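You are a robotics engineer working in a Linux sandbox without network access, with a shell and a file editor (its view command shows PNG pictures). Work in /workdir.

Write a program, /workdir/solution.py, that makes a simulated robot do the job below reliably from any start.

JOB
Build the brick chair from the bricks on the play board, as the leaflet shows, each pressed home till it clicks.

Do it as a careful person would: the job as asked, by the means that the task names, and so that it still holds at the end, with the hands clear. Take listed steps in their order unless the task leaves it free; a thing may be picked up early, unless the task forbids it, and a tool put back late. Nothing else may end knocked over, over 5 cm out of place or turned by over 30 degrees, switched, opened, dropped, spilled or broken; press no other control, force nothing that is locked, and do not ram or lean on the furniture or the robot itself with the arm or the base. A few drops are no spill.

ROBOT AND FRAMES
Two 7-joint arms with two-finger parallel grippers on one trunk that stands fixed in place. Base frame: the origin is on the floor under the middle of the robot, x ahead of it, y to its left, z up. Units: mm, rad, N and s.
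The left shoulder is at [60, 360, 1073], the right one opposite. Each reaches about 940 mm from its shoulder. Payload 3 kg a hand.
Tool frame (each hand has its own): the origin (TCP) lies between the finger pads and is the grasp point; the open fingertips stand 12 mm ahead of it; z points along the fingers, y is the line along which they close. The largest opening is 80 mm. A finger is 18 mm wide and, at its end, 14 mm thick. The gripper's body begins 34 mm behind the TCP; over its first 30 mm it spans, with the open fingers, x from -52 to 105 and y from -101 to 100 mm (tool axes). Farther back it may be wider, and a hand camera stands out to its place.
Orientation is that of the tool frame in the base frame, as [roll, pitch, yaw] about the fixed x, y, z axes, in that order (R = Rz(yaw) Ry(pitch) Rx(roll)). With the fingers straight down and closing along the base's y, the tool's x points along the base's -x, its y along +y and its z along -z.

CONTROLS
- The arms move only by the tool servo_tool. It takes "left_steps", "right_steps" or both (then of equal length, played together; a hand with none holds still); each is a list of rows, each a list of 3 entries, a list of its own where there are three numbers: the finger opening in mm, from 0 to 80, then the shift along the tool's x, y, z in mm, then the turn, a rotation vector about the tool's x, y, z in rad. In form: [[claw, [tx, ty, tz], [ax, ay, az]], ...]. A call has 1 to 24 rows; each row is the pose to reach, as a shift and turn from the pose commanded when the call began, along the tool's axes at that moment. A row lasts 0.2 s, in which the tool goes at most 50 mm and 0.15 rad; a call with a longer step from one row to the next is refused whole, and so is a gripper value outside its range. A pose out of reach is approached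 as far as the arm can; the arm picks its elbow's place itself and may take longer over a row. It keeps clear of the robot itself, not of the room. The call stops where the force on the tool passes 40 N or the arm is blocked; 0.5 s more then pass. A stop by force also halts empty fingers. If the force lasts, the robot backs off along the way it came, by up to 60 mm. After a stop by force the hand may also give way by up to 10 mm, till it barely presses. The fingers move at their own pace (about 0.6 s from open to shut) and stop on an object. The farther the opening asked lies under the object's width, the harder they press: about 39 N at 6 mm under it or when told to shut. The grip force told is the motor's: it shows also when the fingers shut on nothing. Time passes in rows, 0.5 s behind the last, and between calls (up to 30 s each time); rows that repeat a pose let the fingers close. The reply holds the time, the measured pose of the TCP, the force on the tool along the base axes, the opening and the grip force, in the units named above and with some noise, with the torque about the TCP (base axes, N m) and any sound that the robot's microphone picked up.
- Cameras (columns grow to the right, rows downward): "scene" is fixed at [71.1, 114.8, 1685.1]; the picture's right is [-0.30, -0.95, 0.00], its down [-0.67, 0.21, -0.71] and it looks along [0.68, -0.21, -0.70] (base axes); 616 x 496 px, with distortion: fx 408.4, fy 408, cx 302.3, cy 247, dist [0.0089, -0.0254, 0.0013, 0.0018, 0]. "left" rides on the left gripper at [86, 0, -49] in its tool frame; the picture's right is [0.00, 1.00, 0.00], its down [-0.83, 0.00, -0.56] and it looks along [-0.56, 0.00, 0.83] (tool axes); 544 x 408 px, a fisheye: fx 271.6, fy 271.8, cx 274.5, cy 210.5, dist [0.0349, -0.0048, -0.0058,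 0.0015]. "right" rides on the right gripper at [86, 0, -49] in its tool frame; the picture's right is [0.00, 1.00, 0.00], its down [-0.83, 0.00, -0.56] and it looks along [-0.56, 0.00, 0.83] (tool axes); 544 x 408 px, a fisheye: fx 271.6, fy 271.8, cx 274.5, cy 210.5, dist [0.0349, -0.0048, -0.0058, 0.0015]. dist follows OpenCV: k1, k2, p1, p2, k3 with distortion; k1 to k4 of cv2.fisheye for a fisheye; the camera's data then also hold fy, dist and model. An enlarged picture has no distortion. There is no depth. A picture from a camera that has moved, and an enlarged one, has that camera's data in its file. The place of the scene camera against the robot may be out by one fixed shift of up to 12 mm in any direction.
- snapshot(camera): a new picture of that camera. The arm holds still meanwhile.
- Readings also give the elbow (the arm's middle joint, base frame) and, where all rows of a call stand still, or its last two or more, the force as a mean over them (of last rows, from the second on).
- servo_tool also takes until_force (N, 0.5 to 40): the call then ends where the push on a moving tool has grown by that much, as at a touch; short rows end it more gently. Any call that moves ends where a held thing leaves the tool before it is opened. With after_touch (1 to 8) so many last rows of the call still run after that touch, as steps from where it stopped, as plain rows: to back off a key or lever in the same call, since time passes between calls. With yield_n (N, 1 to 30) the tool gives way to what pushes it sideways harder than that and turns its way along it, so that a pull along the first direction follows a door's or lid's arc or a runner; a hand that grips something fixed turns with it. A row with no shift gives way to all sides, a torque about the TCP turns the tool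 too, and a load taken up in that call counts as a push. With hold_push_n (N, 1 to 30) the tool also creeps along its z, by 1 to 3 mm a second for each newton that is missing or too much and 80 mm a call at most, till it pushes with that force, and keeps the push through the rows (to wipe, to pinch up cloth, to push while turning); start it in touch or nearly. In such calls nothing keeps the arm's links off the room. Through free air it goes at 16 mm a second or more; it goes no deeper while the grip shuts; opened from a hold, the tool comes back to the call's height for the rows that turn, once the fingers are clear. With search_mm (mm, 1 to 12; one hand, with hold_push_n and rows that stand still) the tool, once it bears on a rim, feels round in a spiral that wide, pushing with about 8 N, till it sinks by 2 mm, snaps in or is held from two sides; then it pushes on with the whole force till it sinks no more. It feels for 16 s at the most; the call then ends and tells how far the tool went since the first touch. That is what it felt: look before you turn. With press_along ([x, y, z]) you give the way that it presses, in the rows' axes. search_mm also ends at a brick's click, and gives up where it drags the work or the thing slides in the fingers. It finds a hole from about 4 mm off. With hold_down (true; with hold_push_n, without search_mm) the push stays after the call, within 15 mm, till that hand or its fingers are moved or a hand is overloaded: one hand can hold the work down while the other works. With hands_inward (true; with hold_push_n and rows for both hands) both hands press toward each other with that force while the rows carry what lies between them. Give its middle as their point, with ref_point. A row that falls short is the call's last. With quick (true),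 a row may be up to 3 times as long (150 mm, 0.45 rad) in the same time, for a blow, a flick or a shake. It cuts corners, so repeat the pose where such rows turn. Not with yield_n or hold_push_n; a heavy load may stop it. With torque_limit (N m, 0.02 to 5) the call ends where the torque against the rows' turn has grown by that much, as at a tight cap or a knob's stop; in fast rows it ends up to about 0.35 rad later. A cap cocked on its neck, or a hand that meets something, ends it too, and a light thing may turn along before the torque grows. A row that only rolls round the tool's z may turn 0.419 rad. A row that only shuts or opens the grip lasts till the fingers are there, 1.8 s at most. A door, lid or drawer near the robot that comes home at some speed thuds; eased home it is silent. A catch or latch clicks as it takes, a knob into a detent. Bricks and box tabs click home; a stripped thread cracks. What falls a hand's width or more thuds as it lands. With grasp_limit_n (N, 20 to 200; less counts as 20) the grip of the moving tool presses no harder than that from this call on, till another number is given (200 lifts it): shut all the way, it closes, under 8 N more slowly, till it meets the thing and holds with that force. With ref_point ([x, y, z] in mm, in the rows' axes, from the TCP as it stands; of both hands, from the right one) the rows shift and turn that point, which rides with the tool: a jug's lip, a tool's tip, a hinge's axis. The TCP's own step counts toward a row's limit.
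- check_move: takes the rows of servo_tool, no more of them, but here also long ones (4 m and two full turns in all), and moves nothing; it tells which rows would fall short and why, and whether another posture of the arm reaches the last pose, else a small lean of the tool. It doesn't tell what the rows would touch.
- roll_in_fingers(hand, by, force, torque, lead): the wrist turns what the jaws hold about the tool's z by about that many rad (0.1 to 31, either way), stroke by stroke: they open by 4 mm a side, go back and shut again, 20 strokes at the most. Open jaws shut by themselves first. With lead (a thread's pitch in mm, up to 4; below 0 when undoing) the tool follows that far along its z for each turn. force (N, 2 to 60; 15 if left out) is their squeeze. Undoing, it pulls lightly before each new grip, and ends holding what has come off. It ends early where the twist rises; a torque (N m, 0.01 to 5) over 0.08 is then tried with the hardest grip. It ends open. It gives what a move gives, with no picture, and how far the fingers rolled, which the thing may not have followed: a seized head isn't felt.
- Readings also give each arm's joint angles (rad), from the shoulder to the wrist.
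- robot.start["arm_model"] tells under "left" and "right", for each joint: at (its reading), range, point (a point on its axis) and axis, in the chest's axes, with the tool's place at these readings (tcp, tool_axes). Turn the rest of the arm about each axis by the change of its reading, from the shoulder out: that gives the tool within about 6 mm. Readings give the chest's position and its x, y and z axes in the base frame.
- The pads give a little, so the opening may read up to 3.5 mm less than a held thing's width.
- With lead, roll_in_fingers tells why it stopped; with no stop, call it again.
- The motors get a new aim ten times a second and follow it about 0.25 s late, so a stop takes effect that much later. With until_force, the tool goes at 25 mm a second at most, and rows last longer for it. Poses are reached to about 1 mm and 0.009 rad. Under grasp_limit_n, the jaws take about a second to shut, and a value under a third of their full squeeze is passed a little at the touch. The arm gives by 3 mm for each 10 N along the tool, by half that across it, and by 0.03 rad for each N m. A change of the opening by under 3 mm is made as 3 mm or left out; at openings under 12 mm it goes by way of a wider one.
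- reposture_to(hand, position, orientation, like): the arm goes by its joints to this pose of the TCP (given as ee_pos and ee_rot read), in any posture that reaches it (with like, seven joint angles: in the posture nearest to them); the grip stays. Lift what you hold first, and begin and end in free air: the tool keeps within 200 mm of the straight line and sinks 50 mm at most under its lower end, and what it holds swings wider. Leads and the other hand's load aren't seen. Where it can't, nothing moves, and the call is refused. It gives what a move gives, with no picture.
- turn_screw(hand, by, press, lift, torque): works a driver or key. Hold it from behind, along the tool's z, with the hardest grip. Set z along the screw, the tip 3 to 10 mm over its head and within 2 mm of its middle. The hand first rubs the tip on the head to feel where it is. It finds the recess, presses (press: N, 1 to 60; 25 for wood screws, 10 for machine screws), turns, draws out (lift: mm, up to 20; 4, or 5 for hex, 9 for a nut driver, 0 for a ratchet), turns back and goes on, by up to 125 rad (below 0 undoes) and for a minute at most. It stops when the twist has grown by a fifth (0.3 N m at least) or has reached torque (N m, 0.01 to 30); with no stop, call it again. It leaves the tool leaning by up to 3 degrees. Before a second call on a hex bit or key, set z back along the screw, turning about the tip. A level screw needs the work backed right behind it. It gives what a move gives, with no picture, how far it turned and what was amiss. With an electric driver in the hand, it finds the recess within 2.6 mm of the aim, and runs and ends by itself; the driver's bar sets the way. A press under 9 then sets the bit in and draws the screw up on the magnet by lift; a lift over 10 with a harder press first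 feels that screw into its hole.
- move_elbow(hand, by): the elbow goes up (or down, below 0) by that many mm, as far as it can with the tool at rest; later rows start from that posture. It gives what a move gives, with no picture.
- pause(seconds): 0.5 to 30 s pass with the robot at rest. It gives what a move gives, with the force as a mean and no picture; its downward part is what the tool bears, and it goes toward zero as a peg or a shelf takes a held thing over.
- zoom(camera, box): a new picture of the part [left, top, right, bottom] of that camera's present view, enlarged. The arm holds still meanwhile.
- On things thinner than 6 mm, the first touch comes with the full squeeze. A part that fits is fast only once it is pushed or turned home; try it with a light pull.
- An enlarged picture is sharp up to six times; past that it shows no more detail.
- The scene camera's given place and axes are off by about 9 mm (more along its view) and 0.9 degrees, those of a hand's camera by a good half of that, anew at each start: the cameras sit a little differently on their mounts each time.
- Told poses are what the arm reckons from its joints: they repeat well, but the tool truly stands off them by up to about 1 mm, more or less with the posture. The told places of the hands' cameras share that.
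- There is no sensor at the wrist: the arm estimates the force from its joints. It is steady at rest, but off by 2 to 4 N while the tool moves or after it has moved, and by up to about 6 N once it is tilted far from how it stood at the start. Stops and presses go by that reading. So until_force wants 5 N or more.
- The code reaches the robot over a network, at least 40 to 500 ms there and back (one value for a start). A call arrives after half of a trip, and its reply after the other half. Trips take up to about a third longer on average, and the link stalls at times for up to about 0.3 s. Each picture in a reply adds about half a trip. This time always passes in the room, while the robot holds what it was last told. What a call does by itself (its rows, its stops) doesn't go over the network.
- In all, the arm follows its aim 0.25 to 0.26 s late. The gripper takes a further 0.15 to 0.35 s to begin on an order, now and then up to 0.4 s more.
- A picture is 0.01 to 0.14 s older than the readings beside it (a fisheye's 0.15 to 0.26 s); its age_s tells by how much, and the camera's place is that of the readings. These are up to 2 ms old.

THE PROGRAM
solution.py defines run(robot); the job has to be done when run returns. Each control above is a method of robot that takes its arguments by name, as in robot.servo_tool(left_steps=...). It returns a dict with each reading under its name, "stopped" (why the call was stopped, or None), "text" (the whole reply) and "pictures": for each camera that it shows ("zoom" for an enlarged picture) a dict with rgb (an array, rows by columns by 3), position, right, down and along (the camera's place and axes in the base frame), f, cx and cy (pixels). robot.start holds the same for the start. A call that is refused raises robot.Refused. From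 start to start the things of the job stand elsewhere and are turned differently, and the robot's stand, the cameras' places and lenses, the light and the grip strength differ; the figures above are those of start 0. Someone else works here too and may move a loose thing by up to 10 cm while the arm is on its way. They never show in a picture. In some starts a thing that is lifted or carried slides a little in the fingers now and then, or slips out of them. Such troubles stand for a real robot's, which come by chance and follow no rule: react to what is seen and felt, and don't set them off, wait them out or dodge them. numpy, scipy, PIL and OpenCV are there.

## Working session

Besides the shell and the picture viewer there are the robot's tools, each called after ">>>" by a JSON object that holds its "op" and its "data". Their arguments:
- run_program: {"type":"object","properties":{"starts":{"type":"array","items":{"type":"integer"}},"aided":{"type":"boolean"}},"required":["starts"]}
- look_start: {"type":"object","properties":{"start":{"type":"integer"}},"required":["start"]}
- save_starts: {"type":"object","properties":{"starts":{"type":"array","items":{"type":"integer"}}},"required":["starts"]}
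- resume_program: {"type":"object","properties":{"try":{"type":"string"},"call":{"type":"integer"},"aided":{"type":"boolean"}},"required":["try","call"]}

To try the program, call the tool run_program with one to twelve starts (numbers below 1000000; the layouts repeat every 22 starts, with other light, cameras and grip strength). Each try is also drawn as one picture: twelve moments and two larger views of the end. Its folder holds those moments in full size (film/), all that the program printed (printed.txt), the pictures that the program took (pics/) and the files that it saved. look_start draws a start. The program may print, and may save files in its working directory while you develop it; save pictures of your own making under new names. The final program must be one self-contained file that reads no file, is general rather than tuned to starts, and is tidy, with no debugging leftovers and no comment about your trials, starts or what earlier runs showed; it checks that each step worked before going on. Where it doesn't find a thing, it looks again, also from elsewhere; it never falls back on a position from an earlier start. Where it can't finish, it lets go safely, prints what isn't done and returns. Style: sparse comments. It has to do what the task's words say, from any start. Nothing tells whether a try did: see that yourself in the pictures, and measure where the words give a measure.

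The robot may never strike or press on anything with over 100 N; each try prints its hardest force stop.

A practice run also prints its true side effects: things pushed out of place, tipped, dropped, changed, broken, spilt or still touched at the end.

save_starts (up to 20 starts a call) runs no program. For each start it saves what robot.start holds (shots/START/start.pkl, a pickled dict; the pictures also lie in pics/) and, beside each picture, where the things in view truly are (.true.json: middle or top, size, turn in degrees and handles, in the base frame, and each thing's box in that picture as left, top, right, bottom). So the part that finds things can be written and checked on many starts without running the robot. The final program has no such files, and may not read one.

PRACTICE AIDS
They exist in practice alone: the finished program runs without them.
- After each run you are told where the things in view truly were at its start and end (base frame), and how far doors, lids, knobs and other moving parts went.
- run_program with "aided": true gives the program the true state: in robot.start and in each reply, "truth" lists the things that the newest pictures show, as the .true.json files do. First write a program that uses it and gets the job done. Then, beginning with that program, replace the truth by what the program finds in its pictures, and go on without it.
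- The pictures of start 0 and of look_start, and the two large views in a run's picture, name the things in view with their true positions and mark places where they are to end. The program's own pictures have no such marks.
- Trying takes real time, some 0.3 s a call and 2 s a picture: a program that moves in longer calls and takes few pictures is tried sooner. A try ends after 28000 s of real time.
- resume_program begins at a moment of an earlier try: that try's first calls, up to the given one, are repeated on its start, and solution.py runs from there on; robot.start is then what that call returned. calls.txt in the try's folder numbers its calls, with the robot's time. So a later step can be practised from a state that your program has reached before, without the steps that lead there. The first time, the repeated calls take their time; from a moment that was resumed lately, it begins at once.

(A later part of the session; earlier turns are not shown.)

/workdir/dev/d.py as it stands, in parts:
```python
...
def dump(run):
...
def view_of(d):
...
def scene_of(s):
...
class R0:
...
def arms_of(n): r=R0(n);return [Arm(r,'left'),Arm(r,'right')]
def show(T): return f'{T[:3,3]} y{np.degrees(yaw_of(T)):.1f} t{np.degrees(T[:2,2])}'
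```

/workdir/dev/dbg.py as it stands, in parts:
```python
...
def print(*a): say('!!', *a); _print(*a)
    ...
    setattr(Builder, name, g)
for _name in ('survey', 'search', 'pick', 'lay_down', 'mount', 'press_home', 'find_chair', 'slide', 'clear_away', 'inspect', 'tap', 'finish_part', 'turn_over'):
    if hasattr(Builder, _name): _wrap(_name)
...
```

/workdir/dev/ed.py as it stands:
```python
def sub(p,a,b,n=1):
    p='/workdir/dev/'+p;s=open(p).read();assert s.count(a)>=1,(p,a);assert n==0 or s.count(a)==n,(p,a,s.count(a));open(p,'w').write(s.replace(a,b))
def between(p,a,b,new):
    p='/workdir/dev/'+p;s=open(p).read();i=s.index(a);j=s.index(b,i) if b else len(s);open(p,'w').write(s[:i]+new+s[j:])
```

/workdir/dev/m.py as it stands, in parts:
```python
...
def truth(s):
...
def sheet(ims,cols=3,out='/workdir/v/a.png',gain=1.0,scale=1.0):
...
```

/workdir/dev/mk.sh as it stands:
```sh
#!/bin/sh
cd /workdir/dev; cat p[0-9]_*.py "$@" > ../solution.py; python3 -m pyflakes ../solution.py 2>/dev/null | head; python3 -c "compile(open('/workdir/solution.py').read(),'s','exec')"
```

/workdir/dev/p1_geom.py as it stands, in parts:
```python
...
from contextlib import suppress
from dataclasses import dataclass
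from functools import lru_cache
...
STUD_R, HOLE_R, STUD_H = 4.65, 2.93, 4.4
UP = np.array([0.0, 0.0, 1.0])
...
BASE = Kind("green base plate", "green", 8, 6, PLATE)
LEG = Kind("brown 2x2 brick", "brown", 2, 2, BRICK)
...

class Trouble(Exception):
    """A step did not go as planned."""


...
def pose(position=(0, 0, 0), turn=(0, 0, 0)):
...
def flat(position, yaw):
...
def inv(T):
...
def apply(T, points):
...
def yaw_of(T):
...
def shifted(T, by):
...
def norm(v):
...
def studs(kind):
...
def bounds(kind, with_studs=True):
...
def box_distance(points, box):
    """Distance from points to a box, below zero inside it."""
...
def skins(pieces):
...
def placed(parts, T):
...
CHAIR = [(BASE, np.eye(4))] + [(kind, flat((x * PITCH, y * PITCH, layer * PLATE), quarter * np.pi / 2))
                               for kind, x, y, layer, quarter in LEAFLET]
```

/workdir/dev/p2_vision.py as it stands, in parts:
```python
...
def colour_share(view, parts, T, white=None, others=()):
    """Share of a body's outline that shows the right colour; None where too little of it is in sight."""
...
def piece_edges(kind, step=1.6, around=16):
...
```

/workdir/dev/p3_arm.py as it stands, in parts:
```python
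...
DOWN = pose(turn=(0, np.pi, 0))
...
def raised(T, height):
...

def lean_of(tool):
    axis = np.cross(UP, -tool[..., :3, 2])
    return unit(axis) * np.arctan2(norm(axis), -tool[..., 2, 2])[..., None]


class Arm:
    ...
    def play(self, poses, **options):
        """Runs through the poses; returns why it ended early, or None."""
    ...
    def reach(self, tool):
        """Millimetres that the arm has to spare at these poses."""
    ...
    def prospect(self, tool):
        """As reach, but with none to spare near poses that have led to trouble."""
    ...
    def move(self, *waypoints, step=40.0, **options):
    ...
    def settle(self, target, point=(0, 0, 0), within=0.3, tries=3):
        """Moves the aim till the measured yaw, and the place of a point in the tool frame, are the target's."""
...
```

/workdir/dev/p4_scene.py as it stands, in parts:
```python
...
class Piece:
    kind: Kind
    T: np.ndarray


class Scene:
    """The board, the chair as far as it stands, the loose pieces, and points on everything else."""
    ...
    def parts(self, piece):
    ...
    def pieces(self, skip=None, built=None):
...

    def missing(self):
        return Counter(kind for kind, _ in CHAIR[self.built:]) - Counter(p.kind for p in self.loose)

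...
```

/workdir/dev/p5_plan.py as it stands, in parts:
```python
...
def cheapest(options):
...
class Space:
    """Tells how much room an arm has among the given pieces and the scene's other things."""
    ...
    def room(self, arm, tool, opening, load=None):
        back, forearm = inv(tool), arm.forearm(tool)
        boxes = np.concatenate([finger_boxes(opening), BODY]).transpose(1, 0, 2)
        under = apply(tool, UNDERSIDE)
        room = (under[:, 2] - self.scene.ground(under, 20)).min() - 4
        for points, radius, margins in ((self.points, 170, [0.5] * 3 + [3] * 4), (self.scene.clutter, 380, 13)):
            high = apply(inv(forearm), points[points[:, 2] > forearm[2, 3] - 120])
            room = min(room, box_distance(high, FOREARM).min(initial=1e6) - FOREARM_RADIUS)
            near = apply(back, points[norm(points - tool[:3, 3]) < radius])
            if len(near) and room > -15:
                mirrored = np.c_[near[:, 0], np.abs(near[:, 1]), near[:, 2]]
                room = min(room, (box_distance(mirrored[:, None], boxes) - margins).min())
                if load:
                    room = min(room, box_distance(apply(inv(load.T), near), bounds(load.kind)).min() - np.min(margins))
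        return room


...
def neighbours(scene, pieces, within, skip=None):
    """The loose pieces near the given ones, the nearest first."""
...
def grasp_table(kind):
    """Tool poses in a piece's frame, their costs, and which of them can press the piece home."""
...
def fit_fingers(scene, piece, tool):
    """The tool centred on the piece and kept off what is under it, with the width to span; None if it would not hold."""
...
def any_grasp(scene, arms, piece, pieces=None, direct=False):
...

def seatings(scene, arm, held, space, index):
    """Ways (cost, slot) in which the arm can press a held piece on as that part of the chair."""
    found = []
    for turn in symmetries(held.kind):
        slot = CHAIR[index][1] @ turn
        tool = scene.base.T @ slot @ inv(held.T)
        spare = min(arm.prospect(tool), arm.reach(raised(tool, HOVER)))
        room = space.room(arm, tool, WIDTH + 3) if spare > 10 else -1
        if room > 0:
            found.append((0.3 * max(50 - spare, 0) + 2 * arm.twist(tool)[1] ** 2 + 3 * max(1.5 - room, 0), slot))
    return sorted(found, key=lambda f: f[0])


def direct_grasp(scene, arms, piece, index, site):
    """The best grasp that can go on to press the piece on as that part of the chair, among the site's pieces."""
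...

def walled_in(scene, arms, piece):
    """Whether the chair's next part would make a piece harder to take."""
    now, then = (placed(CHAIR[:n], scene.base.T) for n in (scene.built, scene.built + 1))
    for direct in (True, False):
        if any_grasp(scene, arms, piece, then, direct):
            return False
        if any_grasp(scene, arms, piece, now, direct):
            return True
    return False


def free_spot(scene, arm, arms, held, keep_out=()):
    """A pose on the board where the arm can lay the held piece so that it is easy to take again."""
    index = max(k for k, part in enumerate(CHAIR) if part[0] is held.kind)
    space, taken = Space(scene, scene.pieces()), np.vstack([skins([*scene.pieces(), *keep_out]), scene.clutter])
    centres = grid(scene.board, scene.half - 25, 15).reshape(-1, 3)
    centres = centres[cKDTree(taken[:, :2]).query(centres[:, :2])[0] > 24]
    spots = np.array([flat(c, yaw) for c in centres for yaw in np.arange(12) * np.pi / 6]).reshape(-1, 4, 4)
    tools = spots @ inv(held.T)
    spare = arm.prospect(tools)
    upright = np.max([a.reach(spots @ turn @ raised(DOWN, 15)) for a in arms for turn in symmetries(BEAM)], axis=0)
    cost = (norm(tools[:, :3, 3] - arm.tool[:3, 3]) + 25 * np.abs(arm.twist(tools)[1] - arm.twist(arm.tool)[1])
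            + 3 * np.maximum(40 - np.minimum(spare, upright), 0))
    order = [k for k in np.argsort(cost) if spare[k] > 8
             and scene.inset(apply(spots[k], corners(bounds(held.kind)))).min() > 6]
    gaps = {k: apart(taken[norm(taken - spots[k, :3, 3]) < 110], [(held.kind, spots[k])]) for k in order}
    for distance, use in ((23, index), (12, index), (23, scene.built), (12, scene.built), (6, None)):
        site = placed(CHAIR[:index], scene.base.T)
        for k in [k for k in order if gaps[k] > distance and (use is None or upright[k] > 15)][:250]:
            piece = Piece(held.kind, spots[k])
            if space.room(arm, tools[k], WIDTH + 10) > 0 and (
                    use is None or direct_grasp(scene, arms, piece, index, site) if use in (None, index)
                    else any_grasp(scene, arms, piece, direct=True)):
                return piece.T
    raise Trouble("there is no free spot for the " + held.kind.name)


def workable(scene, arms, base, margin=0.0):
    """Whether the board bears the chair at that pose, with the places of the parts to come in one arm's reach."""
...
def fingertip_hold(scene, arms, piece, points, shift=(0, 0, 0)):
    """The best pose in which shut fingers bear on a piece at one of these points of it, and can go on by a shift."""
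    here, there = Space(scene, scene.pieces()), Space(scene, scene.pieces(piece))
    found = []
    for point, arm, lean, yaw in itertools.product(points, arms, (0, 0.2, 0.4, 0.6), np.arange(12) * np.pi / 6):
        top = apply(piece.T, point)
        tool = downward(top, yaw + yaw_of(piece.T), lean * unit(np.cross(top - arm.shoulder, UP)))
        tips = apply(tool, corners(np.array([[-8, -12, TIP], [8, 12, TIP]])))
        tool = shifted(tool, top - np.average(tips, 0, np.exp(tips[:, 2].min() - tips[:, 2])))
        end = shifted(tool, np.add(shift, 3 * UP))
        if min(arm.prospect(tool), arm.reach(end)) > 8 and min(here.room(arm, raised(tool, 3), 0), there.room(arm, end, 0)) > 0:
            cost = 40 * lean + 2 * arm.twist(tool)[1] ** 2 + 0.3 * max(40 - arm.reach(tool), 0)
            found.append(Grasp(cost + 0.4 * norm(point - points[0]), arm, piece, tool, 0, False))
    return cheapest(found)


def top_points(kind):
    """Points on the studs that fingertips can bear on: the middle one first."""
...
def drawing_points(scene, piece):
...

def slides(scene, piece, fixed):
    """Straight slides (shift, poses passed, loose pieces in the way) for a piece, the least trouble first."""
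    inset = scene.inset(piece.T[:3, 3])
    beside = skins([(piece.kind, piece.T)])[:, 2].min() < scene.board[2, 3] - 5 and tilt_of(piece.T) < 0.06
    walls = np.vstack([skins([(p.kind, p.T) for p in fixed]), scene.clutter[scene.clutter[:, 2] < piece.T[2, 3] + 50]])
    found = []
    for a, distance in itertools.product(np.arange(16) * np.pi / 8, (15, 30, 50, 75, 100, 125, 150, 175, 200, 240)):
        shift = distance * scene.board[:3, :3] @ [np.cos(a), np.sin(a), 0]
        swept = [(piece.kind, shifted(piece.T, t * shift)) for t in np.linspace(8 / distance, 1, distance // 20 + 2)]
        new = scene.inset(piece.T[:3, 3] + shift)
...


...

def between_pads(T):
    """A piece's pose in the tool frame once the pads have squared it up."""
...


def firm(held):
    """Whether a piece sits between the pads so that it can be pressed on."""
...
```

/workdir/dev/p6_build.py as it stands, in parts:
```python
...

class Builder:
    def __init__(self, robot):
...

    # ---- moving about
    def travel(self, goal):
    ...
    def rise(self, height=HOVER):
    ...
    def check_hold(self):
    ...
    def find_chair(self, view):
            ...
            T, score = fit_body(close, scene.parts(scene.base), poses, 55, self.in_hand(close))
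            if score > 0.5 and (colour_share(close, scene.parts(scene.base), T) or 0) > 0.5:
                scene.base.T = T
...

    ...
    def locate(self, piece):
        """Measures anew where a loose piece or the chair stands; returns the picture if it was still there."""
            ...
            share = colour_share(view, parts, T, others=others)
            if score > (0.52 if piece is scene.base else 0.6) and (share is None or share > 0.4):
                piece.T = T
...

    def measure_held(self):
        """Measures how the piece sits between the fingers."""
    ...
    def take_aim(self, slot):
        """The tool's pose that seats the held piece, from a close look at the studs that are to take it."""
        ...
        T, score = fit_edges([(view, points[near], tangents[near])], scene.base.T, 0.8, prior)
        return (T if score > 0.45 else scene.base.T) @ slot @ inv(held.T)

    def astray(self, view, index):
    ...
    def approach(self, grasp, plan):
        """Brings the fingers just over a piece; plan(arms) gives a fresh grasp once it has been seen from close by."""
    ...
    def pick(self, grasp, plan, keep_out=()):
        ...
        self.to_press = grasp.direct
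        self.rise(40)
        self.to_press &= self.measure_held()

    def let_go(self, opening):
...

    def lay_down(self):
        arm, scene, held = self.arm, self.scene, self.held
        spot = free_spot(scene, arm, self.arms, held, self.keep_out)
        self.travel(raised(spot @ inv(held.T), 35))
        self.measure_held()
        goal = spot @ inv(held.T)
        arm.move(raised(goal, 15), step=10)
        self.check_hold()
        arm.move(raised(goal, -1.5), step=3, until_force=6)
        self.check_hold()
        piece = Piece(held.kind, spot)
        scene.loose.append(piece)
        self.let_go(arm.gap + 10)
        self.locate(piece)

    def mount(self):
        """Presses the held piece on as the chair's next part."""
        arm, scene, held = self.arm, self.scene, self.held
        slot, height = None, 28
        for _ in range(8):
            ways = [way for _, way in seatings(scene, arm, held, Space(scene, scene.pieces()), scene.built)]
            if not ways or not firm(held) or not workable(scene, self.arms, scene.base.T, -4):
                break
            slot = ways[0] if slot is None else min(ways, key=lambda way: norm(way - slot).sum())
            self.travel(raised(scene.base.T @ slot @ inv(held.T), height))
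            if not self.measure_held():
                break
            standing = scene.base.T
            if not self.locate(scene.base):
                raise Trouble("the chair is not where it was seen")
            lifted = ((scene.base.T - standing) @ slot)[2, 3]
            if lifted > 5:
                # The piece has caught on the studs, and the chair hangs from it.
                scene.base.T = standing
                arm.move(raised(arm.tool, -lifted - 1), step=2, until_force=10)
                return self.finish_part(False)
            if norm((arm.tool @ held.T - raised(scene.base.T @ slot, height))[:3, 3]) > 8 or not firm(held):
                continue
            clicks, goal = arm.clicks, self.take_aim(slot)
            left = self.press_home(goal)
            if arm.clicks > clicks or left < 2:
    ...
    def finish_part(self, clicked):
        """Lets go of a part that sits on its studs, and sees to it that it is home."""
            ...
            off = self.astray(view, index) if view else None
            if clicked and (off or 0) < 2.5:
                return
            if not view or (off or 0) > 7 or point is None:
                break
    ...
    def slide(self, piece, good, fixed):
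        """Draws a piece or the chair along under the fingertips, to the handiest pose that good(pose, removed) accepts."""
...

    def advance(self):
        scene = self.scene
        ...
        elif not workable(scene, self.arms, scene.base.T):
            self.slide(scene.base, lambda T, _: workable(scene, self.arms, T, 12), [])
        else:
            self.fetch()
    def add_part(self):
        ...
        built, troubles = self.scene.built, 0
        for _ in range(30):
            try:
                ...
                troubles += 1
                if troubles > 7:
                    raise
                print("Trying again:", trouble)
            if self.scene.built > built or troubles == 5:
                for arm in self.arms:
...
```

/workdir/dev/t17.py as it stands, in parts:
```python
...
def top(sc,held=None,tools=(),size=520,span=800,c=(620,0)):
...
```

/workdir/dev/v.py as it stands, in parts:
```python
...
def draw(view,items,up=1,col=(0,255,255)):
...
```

```bash
cd /workdir/dev; python3 - <<'E'
from ed import *
sub('p5_plan.py','''        if min(arm.prospect(tool), arm.reach(end)) > 8 and min(here.room(arm, raised(tool, 3), 0), there.room(arm, end, 0)) > 0:
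''','''        if (min(arm.prospect(tool), arm.reach(end)) > 8
                and min(here.room(arm, raised(tool, 3), 0), there.room(arm, end, 0)) > 0):
''')
between('p5_plan.py','def between_pads','def firm','''def between_pads(T, most=np.pi):
    """A piece's pose in the tool frame once the pads have squared it up, with at most so much slant."""
    return pose(T[:3, 3] * [1, 0, 1], (0, np.clip(np.arctan2(-T[0, 2], -T[2, 2]), -most, most), 0)) @ DOWN


''')
sub('p5_plan.py','''                return piece.T
    raise Trouble("there is no free spot for the " + held.kind.name)
''','''                return piece.T
''')
between('p5_plan.py','def walled_in','def free_spot','''def urgent(scene, arms, piece):
    """Whether a piece had better be moved before the chair's next part goes on."""
    now, then = (placed(CHAIR[:n], scene.base.T) for n in (scene.built, scene.built + 1))
    for direct in (True, False):
        if any_grasp(scene, arms, piece, then, direct):
            return False
        if any_grasp(scene, arms, piece, now, direct) or scene.built > LEGS and not piece.laid:
            return True
    return False


''')
sub('p1_geom.py','''

class Trouble''','''LEGS = 4


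class Trouble''')
sub('p4_scene.py','''    T: np.ndarray

''','''    T: np.ndarray
    laid: bool = False

''')
sub('p4_scene.py','''    def missing(self):''','''    def next_part(self):
        kind, slot = CHAIR[self.built]
        return kind, self.base.T @ slot

    def in_place(self, piece):
        kind, slot = self.next_part()
        return piece.kind is kind and norm((piece.T - slot)[:3, 3]) < 8

    def with_chair_at(self, T):
        other = copy(self)
        other.base = Piece(BASE, T)
        return other

    def missing(self):''')
sub('p1_geom.py','''from dataclasses''','''from copy import copy
from dataclasses''')
f='p6_build.py'
sub(f,'''score > 0.5 and (colour_share(close''','''score > 0.44 and (colour_share(close''')
sub(f,'''(0.52 if piece is scene.base else 0.6)''','''(0.44 if piece is scene.base else 0.6)''')
sub(f,'''        return (T if score > 0.45 else scene.base.T) @ slot @ inv(held.T)
''','''        return aside((T if score > 0.45 else scene.base.T) @ slot @ inv(held.T), (HELD_BIAS, 0))
''')
sub(f,'''class Builder:''','''# Rounded edges make a held piece look farther from the camera than it is.
HELD_BIAS = -0.5
# Offsets along the tool's x and y at which a piece is tried on the studs.
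TRIES = ((0, 0), (-0.6, 0), (0.6, 0), (-0.3, 0.6), (0.3, -0.6), (-0.3, -0.6), (0.3, 0.6), (-1.2, 0), (1.2, 0))


class Builder:''')
sub('p3_arm.py','''def lean_of''','''def aside(tool, xy):
    return shifted(tool, apply(flat((0, 0, 0), yaw_of(tool)), (*xy, 0)))


def lean_of''')
sub(f,'''        self.rise(40)
        self.to_press &= self.measure_held()
''','''        if not self.scene.in_place(piece) or self.lift_off():
            self.rise(40)
            self.to_press &= self.measure_held()
''')
between(f,'    def lay_down','    def tap','''    def lay_down(self):
        arm, scene, held = self.arm, self.scene, self.held
        for slant in (np.pi, 0.45, 0.15):
            spot = free_spot(scene, arm, self.arms, Piece(held.kind, between_pads(held.T, slant)), self.keep_out)
            if spot is not None:
                break
        else:
            self.keep_out, self.unsure_at = (), scene.base.T[:3, 3]
            raise Trouble("there is no free spot for the " + held.kind.name)

        def over_spot(height):
            tool = spot @ inv(between_pads(held.T, slant))
            return raised(tool, spot[2, 3] + height - skins([(held.kind, tool @ held.T)])[:, 2].min())

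        self.travel(over_spot(35))
        self.measure_held()
        arm.move(over_spot(15), step=10)
        self.check_hold()
        arm.move(over_spot(-1.5), step=3, until_force=6)
        self.check_hold()
        piece = Piece(held.kind, spot, laid=True)
        scene.loose.append(piece)
        self.let_go(arm.gap + 10)
        self.locate(piece)

    def mount(self):
        """Presses the held piece on as the chair's next part."""
        arm, scene, held = self.arm, self.scene, self.held
        slot, height = None, 28
        for _ in range(8):
            ways = [way for _, way in seatings(scene, arm, held, Space(scene, scene.pieces()), scene.built)]
            if not ways or not firm(held) or not workable(scene, self.arms, scene.base.T, -4):
                break
            slot = ways[0] if slot is None else min(ways, key=lambda way: norm(way - slot).sum())
            self.travel(raised(scene.base.T @ slot @ inv(held.T), height))
            if not self.measure_held():
                break
            if not self.locate(scene.base):
                raise Trouble("the chair is not where it was seen")
            if norm((arm.tool @ held.T - raised(scene.base.T @ slot, height))[:3, 3]) > 8 or not firm(held):
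                continue
            clicks, goal = arm.clicks, self.take_aim(slot)
            left = self.press_home(goal)
            if arm.clicks > clicks or left < 2:
                scene.base.T = shifted(scene.base.T, ((arm.tool - goal) @ held.T)[:3, 3] * [1, 1, 0])
                return self.finish_part(arm.clicks > clicks and left < 1.5)
            if not self.lift_off():
                return
            height = 16
        self.to_press = False

    def lift_off(self):
        """Lifts the held piece off the studs. Where it has caught and the chair comes along, finishes the part instead."""
        arm, scene = self.arm, self.scene
        start, standing, height = arm.tool, scene.base.T, scene.next_part()[1][2, 3]
        arm.move(raised(start, 12), step=2)
        self.measure_held()
        if self.locate(scene.base) and scene.next_part()[1][2, 3] < height + 4:
            return True
        scene.base.T = standing
        if not arm.move(raised(start, -8), step=2, until_force=10):
            raise Trouble("the chair is not where it was seen")
        self.unsure_at = None
        self.finish_part(False)
        return False

    def bear_down(self, done):
        """Presses ever harder, till done() or till the force is more than a brick takes."""
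        arm = self.arm
        idle = min(arm.force[2], 3)
        for _ in range(9):
            if done() or arm.force[2] - idle > 27.5 or arm.move(raised(arm.aim, -2.7)):
                break

    def press_home(self, goal):
        """Sets the held piece on the studs and presses it home; returns how many mm it is left above its place."""
        arm, point, clicks = self.arm, self.held.T[:3, 3], self.arm.clicks

        def offset():
            self.check_hold()
            return apply(arm.tool, point) - apply(goal, point)

        def home():
            return arm.clicks > clicks and offset()[2] < 1.5

        on_studs = STUD_H - 0.1
        arm.move(raised(goal, 6.5), step=6, until_force=10)
        for k, xy in enumerate(TRIES):
            if k:
                arm.move(raised(arm.aim, 4.5))
            arm.settle(raised(aside(goal, xy), 6.5), point, tries=2)
            arm.move(raised(arm.aim, 2 - offset()[2]))
            if offset()[2] > STUD_H + 2:
                return offset()[2]
            if offset()[2] < on_studs - 0.45:
                self.bear_down(home)
                break
            on_studs = max(on_studs, offset()[2])
        if arm.clicks == clicks and offset()[2] > 2:
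            arm.move(raised(arm.tool, -0.5))
            arm.play([arm.aim] * 2, hold_push_n=26, search_mm=3)
            if not home() and offset()[2] < on_studs - 0.45:
                arm.move(shifted(goal, offset() - UP))
                self.bear_down(home)
        return offset()[2]

''')
sub(f,'''            if clicked and (off or 0) < 2.5:
                return
''','''            if clicked and (off or 0) < 2.5 or point is None and (off or 9) < 1.5:
                return
''')
between(f,'    def slide','    def advance','''    def slide(self, piece, good, fixed=()):
        """Draws a piece or the chair along under the fingertips, to the handiest pose that good(pose, removed) accepts.

        Clears the way first where that is needed; tells whether there was anything to do.
        """
        scene = self.scene
        points = drawing_points(scene, piece)
        for shift, swept, blockers in slides(scene, piece, fixed) if fingertip_hold(scene, self.arms, piece, points) else ():
            def plan(arms):
                return fingertip_hold(scene, arms, piece, points, shift)

            if not good(swept[-1][1], blockers) or not plan(self.arms):
                continue
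            if blockers:
                self.clear_away(blockers[0], swept, [*fixed, piece])
                return True
            grasp = self.approach(plan(self.arms), plan)
            arm = grasp.arm
            arm.move(raised(arm.aim, -22), step=8)
            arm.move(raised(arm.aim, -16), step=2, until_force=6)
            down = (-UP @ arm.aim[:3, :3]).tolist()
            arm.move(shifted(arm.aim, shift), step=10, hold_push_n=8, press_along=down)
            piece.T = shifted(piece.T, (arm.tool - grasp.tool)[:3, 3] * [1, 1, 0])
            self.rise(15)
            arm.opening = 60
            self.rise()
            self.locate(piece)
            return True
        return False

    def clear_away(self, piece, keep_out=(), fixed=None):
        """Takes a step towards laying a piece where it is handy and out of the way."""
        scene, arms, fixed = self.scene, self.arms, fixed or [self.scene.base]

        def without(removed):
            return placed(scene.parts(scene.base), scene.base.T) + [
                (p.kind, p.T) for p in scene.loose if p is not piece and p not in removed]

        def take(which):
            def plan(arms):
                return any_grasp(scene, arms, which)
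            grasp = plan(arms)
            if grasp:
                self.pick(grasp, plan, keep_out)
            return grasp

        def handy(T, removed):
            grasp = any_grasp(scene, arms, Piece(piece.kind, T), without(removed))
            return grasp and grasp.cost < 35

        def frees_it(T, _):
            then = scene.with_chair_at(T)
            return workable(scene, arms, T, 8) and (
                any_grasp(then, arms, piece) or fingertip_hold(then, arms, piece, top_points(piece.kind)))

        if take(piece):
            return
        near = [p for p in neighbours(scene, [(piece.kind, piece.T)], 22, piece) if p not in fixed]
        if not (any_grasp(scene, arms, piece, without(near)) and any(map(take, near)) or self.slide(piece, handy, fixed)
                or len(fixed) == 1 and self.slide(scene.base, frees_it, [piece])):
            self.unsure_at = piece.T[:3, 3]
            raise Trouble(f"the {piece.kind.name} cannot be moved")

    # ---- the job

    def fetch(self):
        """Takes the chair's next part, or first clears away what hinders that."""
        scene, index = self.scene, self.scene.built
        kind, slot = scene.next_part()
        loose = neighbours(scene, [(BASE, scene.base.T)], np.inf)
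        wanted = [p for p in loose if scene.in_place(p)] or [p for p in loose if p.kind is kind]

        def plan(arms, piece):
            return direct_grasp(scene, arms, piece, index, scene.pieces(piece))

        options = [g._replace(cost=g.cost + 10 * (g.arm is not self.arm) + 4 * k)
                   for k, g in enumerate(plan(self.arms, p) for p in wanted) if g]
        best = cheapest(options)
        others = [p for p in loose if not best or p is not best.piece]
        on_chair = [p for p in neighbours(scene, [(BASE, scene.base.T)], -2) if p in others]
        crowding = [p for p in neighbours(scene, [(kind, slot)], 20)
                    if not best and skins([(p.kind, p.T)])[:, 2].max() > slot[2, 3]]
        for piece in itertools.chain(on_chair, crowding, (p for p in others if urgent(scene, self.arms, p))):
            return self.clear_away(piece)
        if best:
            return self.pick(best, lambda arms: plan(arms, best.piece))
        awkward = cheapest(any_grasp(scene, self.arms, p) for p in wanted)
        self.clear_away(awkward.piece if awkward else wanted[self.rng.integers(len(wanted))])

''')
sub(f,'''            self.slide(scene.base, lambda T, _: workable(scene, self.arms, T, 12), [])
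''','''            if not self.slide(scene.base, lambda T, _: workable(scene, self.arms, T, 12)):
                self.unsure_at = scene.base.T[:3, 3]
                raise Trouble("the chair cannot be brought to a good place")
''')
sub(f,"for _ in range(30):","for _ in range(60):")
sub(f,"troubles > 7","troubles > 11")
sub(f,"troubles == 5","troubles in (4, 8)")
E
grep -n "troubles" p6_build.py; ./mk.sh dbg.py
```

```text
509:        built, troubles = self.scene.built, 0
514:                troubles += 1
515:                if troubles > 11:
518:            if self.scene.built > built or troubles in (4, 8):
```

```bash
cd /workdir/dev; export OMP_NUM_THREADS=1; cat > t19.py <<'E'
from d import *
class Stop(Exception): pass
def builder(n,state):
    b=Builder(R0(n));b.scene,b.held=scene_of(state)
    def approach(g,plan): print('APPROACH',g.piece.kind.name,show(g.piece.T),g.arm.side,round(g.cost),g.opening,g.direct,np.degrees(lean_of(g.tool)));raise Stop
    def travel(T): print('TRAVEL',show(T),np.degrees(lean_of(T)));raise Stop
    b.approach=approach;b.travel=travel
    s0=b.slide
    def slide(p,*a): print('slide',p.kind.name);return s0(p,*a)
    b.slide=slide
    return b
if __name__=='__main__':
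  for n,k in ((7,None),(13,None),(6,627),(18,None),(18,468),(15,None)):
    D=dump(f'014_start{n}');st=D['by'][k]['state'] if k else D['state']
    if n==6: st=[v for v in D['views'] if v['n']>=627][0]['state'];st['held']=(st['held'][0],inv(D['by'][627]['tool'])@pose([786.03,147.38,825.66],[-0.245,0.36,0])@flat((0,0,0),.5))
    if n==15: st=[v for v in D['views'] if v['state'] and v['state']['built']==5 and not v['state']['held']][0]['state']
    b=builder(n,st);t=time.time()
    if n==13: b.scene.clutter=b.scene.clutter[box_distance(apply(inv(b.scene.base.T),b.scene.clutter),bounds(BASE))>40]
    if n==6: b.arm.tool=D['by'][627]['tool'];b.held.T=between_pads(b.held.T)
    try: b.advance()
    except Stop: pass
    except Trouble as e: print('T',e)
    print(n,round(time.time()-t,1))
E
python3 t19.py
```

```text
slide brown 2x2 brick
slide green base plate
T the brown 2x2 brick cannot be moved
7 121.0
slide green base plate
APPROACH green base plate [ 625.   -149.11  788.85] y43.3 t[0.34 0.19] right 0 0 False [ 0. -0.  0.]
13 4.1
TRAVEL [751.03 116.54 847.46] y-150.0 t[21.58 12.46] [ 12.89 -22.33   0.  ]
6 2.4
slide yellow 2x2 brick
slide green base plate
APPROACH green base plate [691.42  70.64 790.03] y54.1 t[ 0.46 -0.09] left 0 0 False [-0. -0.  0.]
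18 2.4Traceback (most recent call last):
  File "/workdir/dev/t19.py", line 20, in <module>
    try: b.advance()
         ~~~~~~~~~^^
  File "/workdir/dev/p6_build.py", line 497, in advance
    self.search()
    ~~~~~~~~~~~^^
  File "/workdir/dev/p6_build.py", line 118, in search
    self.rise_clear()
    ~~~~~~~~~~~~~~~^^
  File "/workdir/dev/p6_build.py", line 36, in rise_clear
    self.rise(max(top + 45 - self.arm.tool[2, 3], 0))
    ~~~~~~~~~^^^^^^^^^^^^^^^^^^^^^^^^^^^^^^^^^^^^^^^^
  File "/workdir/dev/p6_build.py", line 31, in rise
    self.arm.move(raised(self.arm.tool, height), step=15)
    ~~~~~~~~~~~~~^^^^^^^^^^^^^^^^^^^^^^^^^^^^^^^^^^^^^^^^
  File "/workdir/dev/p3_arm.py", line 128, in move
    return self.play(poses + poses[-1:], **options)
           ~~~~~~~~~^^^^^^^^^^^^^^^^^^^^^^^^^^^^^^^
  File "/workdir/dev/p3_arm.py", line 72, in play
    reply = self.call("servo_tool", **self.rows(part), **options)
  File "/workdir/dev/p3_arm.py", line 52, in call
    reply = getattr(self.robot, control)(**arguments)
            ~~~~~~~^^^^^^^^^^^^^^^^^^^^^
AttributeError: 'R0' object has no attribute 'servo_tool'
```

```bash
cd /workdir/dev; export OMP_NUM_THREADS=1; cat > t20.py <<'E'
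from t19 import *
from t17 import top
D=dump('014_start7');sc,_=scene_of(D['state']);arms=arms_of(7)
p=[p for p in sc.loose if p.kind is LEG][0];print(show(p.T))
print([t for t in truth(7) if 'leaf' in t['name'] or 'brown' in t['name']])
c=sc.clutter;d=norm((c-p.T[:3,3])[:,:2]);print(c[np.argsort(d)[:12]],np.sort(d)[:12])
space=Space(sc,sc.pieces(p));sp2=Space(sc,[])
local,cost,plain=grasp_table(LEG)
for arm in arms:
    tools=p.T@local;sp=arm.prospect(tools);ok=(sp>5)&(norm(lean_of(tools))<.8);print(arm.side,ok.sum())
    R=[]
    for k in np.flatnonzero(ok):
        f=fit_fingers(sc,p,tools[k]);
        if f: R.append((space.room(arm,f[0],f[1]+6),sp2.room(arm,f[0],f[1]+6),cost[k],f[1],*np.degrees(lean_of(f[0]))[:2]))
    R=np.array(R);print(len(R));print(R[np.argsort(-R[:,0])[:6]] if len(R) else '')
print(fingertip_hold(sc,arms,p,top_points(LEG)))
v=view_of(D['by'][204]);ims=[top(sc,size=600,span=400,c=(768,168)),draw(v,[apply(p.T,piece_edges(LEG)[0])])]
f=[v for v in D['views'] if v['dist'] is not None and v['side']=='left'];ims.append(draw(view_of(f[-1]),[c[d<150]]))
sheet(ims,3)
E
python3 t20.py
```

```text
[768.26 167.76 786.3 ] y49.0 t[13.02 15.34]
[{'name': 'brown two-by-two brick', 'centre': [575.0, -14.0, 801.0], 'size': [32.0, 32.0, 23.0], 'yaw': -45.0, 'tilt': 0, 'foot_top_z': [789.0, 812.0], 'box': [421, 126, 456, 164]}, {'name': 'brown two-by-two brick', 'centre': [717.0, -241.0, 801.0], 'size': [32.0, 32.0, 23.0], 'yaw': 58.0, 'tilt': 0, 'foot_top_z': [789.0, 812.0], 'box': [257, 214, 287, 245]}, {'name': 'brown two-by-two brick', 'centre': [562.0, 191.0, 801.0], 'size': [32.0, 32.0, 23.0], 'yaw': 47.0, 'tilt': 0, 'foot_top_z': [789.0, 812.0], 'box': [519, 134, 543, 168]}, {'name': 'brown two-by-two brick', 'centre': [770.0, 169.0, 796.0], 'size': [32.0,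 32.0, 23.0], 'yaw': 49.0, 'tilt': 20, 'foot_top_z': [780.0, 813.0], 'box': [470, 236, 490, 258]}]
[[799.52 203.46 803.99]
 [806.91 195.66 803.99]
 [783.3  215.48 803.99]
 [814.4  187.74 803.99]
 [818.19 184.54 803.99]
 [822.   186.26 803.99]
 [791.03 221.29 804.04]
 [790.97 221.56 819.78]
 [790.34 222.25 803.99]
 [824.56 185.7  804.09]
 [792.61 222.32 819.69]
 [823.73 190.62 819.69]] [47.45 47.67 50.03 50.28 52.68 56.84 58.17 58.39 58.8  59.09 59.74 60.  ]
left 307
200
[[ -1.87  -1.87  44.3   35.75  -5.05 -15.  ]
 [ -2.27  -2.27  13.5   31.6    3.81  -3.58]
 [ -2.46   5.1   18.    31.6   10.31  -9.2 ]
 [ -2.76   3.51  34.5   34.07  15.17  -3.94]
 [ -2.91  -2.91  30.    33.75  -1.09  -9.58]
 [ -3.13   5.35  34.5   34.16   5.8  -14.76]]
right 0
0

None
```

View /workdir/v/a.png

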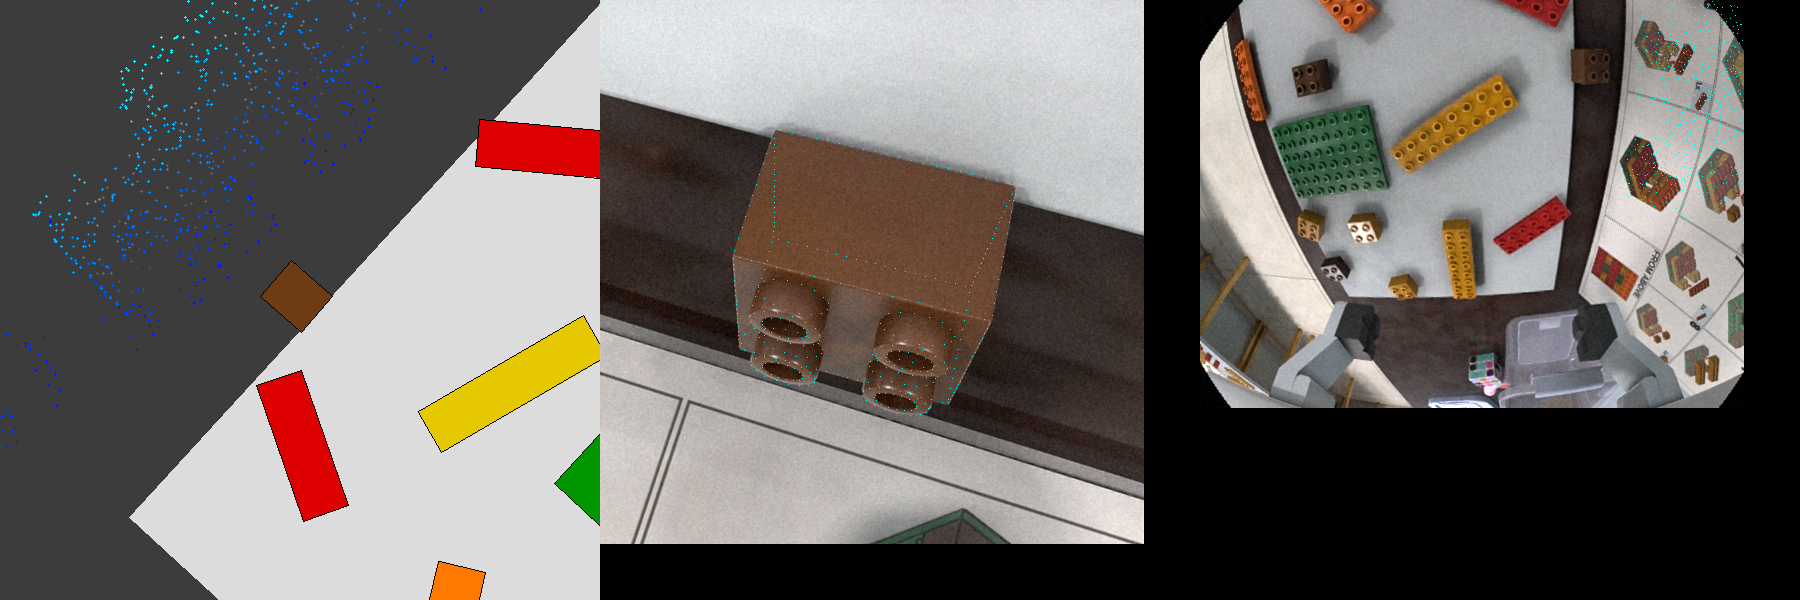

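```bash
cd /workdir/dev; export OMP_NUM_THREADS=1; python3 - <<'E'
from ed import *
f='p6_build.py'
sub('p5_plan.py','(self.scene.clutter, 380, 13)','(self.scene.clutter, 380, 9)')
sub('p5_plan.py','def seatings(','''def hindrances(scene, grasp):
    """The loose pieces that are in the way of a grasp."""
    return [p for p in scene.loose if p is not grasp.piece and min(
        Space(scene, [(p.kind, p.T)]).room(grasp.arm, raised(grasp.tool, z), grasp.opening) for z in (0, 20, 40)) <= 0]


def hand_outline(tool):
    """Stand-in pieces that cover the hand, seen from above."""
    return [(BASE, tool @ pose((x, y, -50))) for x in (0, 50) for y in (-50, 50)]


def seatings(''')
between(f,'        def take(which):','    # ---- the job','''        def take(which, keep_out):
            def plan(arms):
                return any_grasp(scene, arms, which)
            grasp = plan(arms)
            if grasp:
                self.pick(grasp, plan, keep_out)
            return grasp

        def make_room():
            grasp = any_grasp(scene, arms, piece, without([p for p in scene.loose if p not in fixed]))
            return grasp and any(take(p, [*keep_out, *hand_outline(grasp.tool)]) for p in hindrances(scene, grasp))

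        def handy(T, removed):
            grasp = any_grasp(scene, arms, Piece(piece.kind, T), without(removed))
            return grasp and grasp.cost < 40

        def in_reach(chair):
            then = scene.with_chair_at(chair)
            return any_grasp(then, arms, piece) or fingertip_hold(then, arms, piece, top_points(piece.kind))

        def move_chair():
            return len(fixed) == 1 and in_reach(raised(scene.base.T, -500)) and self.slide(
                scene.base, lambda T, _: workable(scene, arms, T, 8) and in_reach(T), [piece])

        if not (take(piece, keep_out) or make_room() or self.slide(piece, handy, fixed) or move_chair()):
            self.unsure_at = piece.T[:3, 3]
            raise Trouble(f"the {piece.kind.name} cannot be moved")

''')
E
sed -i 's/(18,468),//' t19.py; python3 t19.py
```

```text
APPROACH brown 2x2 brick [768.26 167.76 786.3 ] y49.0 t[13.02 15.34] left 31 45.6049280503924 False [ 3.81 -3.58  0.  ]
7 3.5
slide green base plate
APPROACH green base plate [ 625.   -149.11  788.85] y43.3 t[0.34 0.19] right 0 0 False [ 0. -0.  0.]
13 3.3
TRAVEL [751.03 116.54 847.46] y-150.0 t[21.58 12.46] [ 12.89 -22.33   0.  ]
6 2.1
slide yellow 2x2 brick
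slide green base plate
APPROACH green base plate [691.42  70.64 790.03] y54.1 t[ 0.46 -0.09] left 0 0 False [-0. -0.  0.]
18 1.7
APPROACH yellow 2x8 brick [865.22  21.95 786.57] y133.2 t[ 0.01 -0.12] left 91 52.92688817394435 False [-4.14 -7.46  0.  ]
15 0.5
```

```bash
cd /workdir/dev; sed -i "s/'inspect', 'tap'/'lift_off', 'tap'/" dbg.py; ./mk.sh dbg.py
```

```text
(no output)
```

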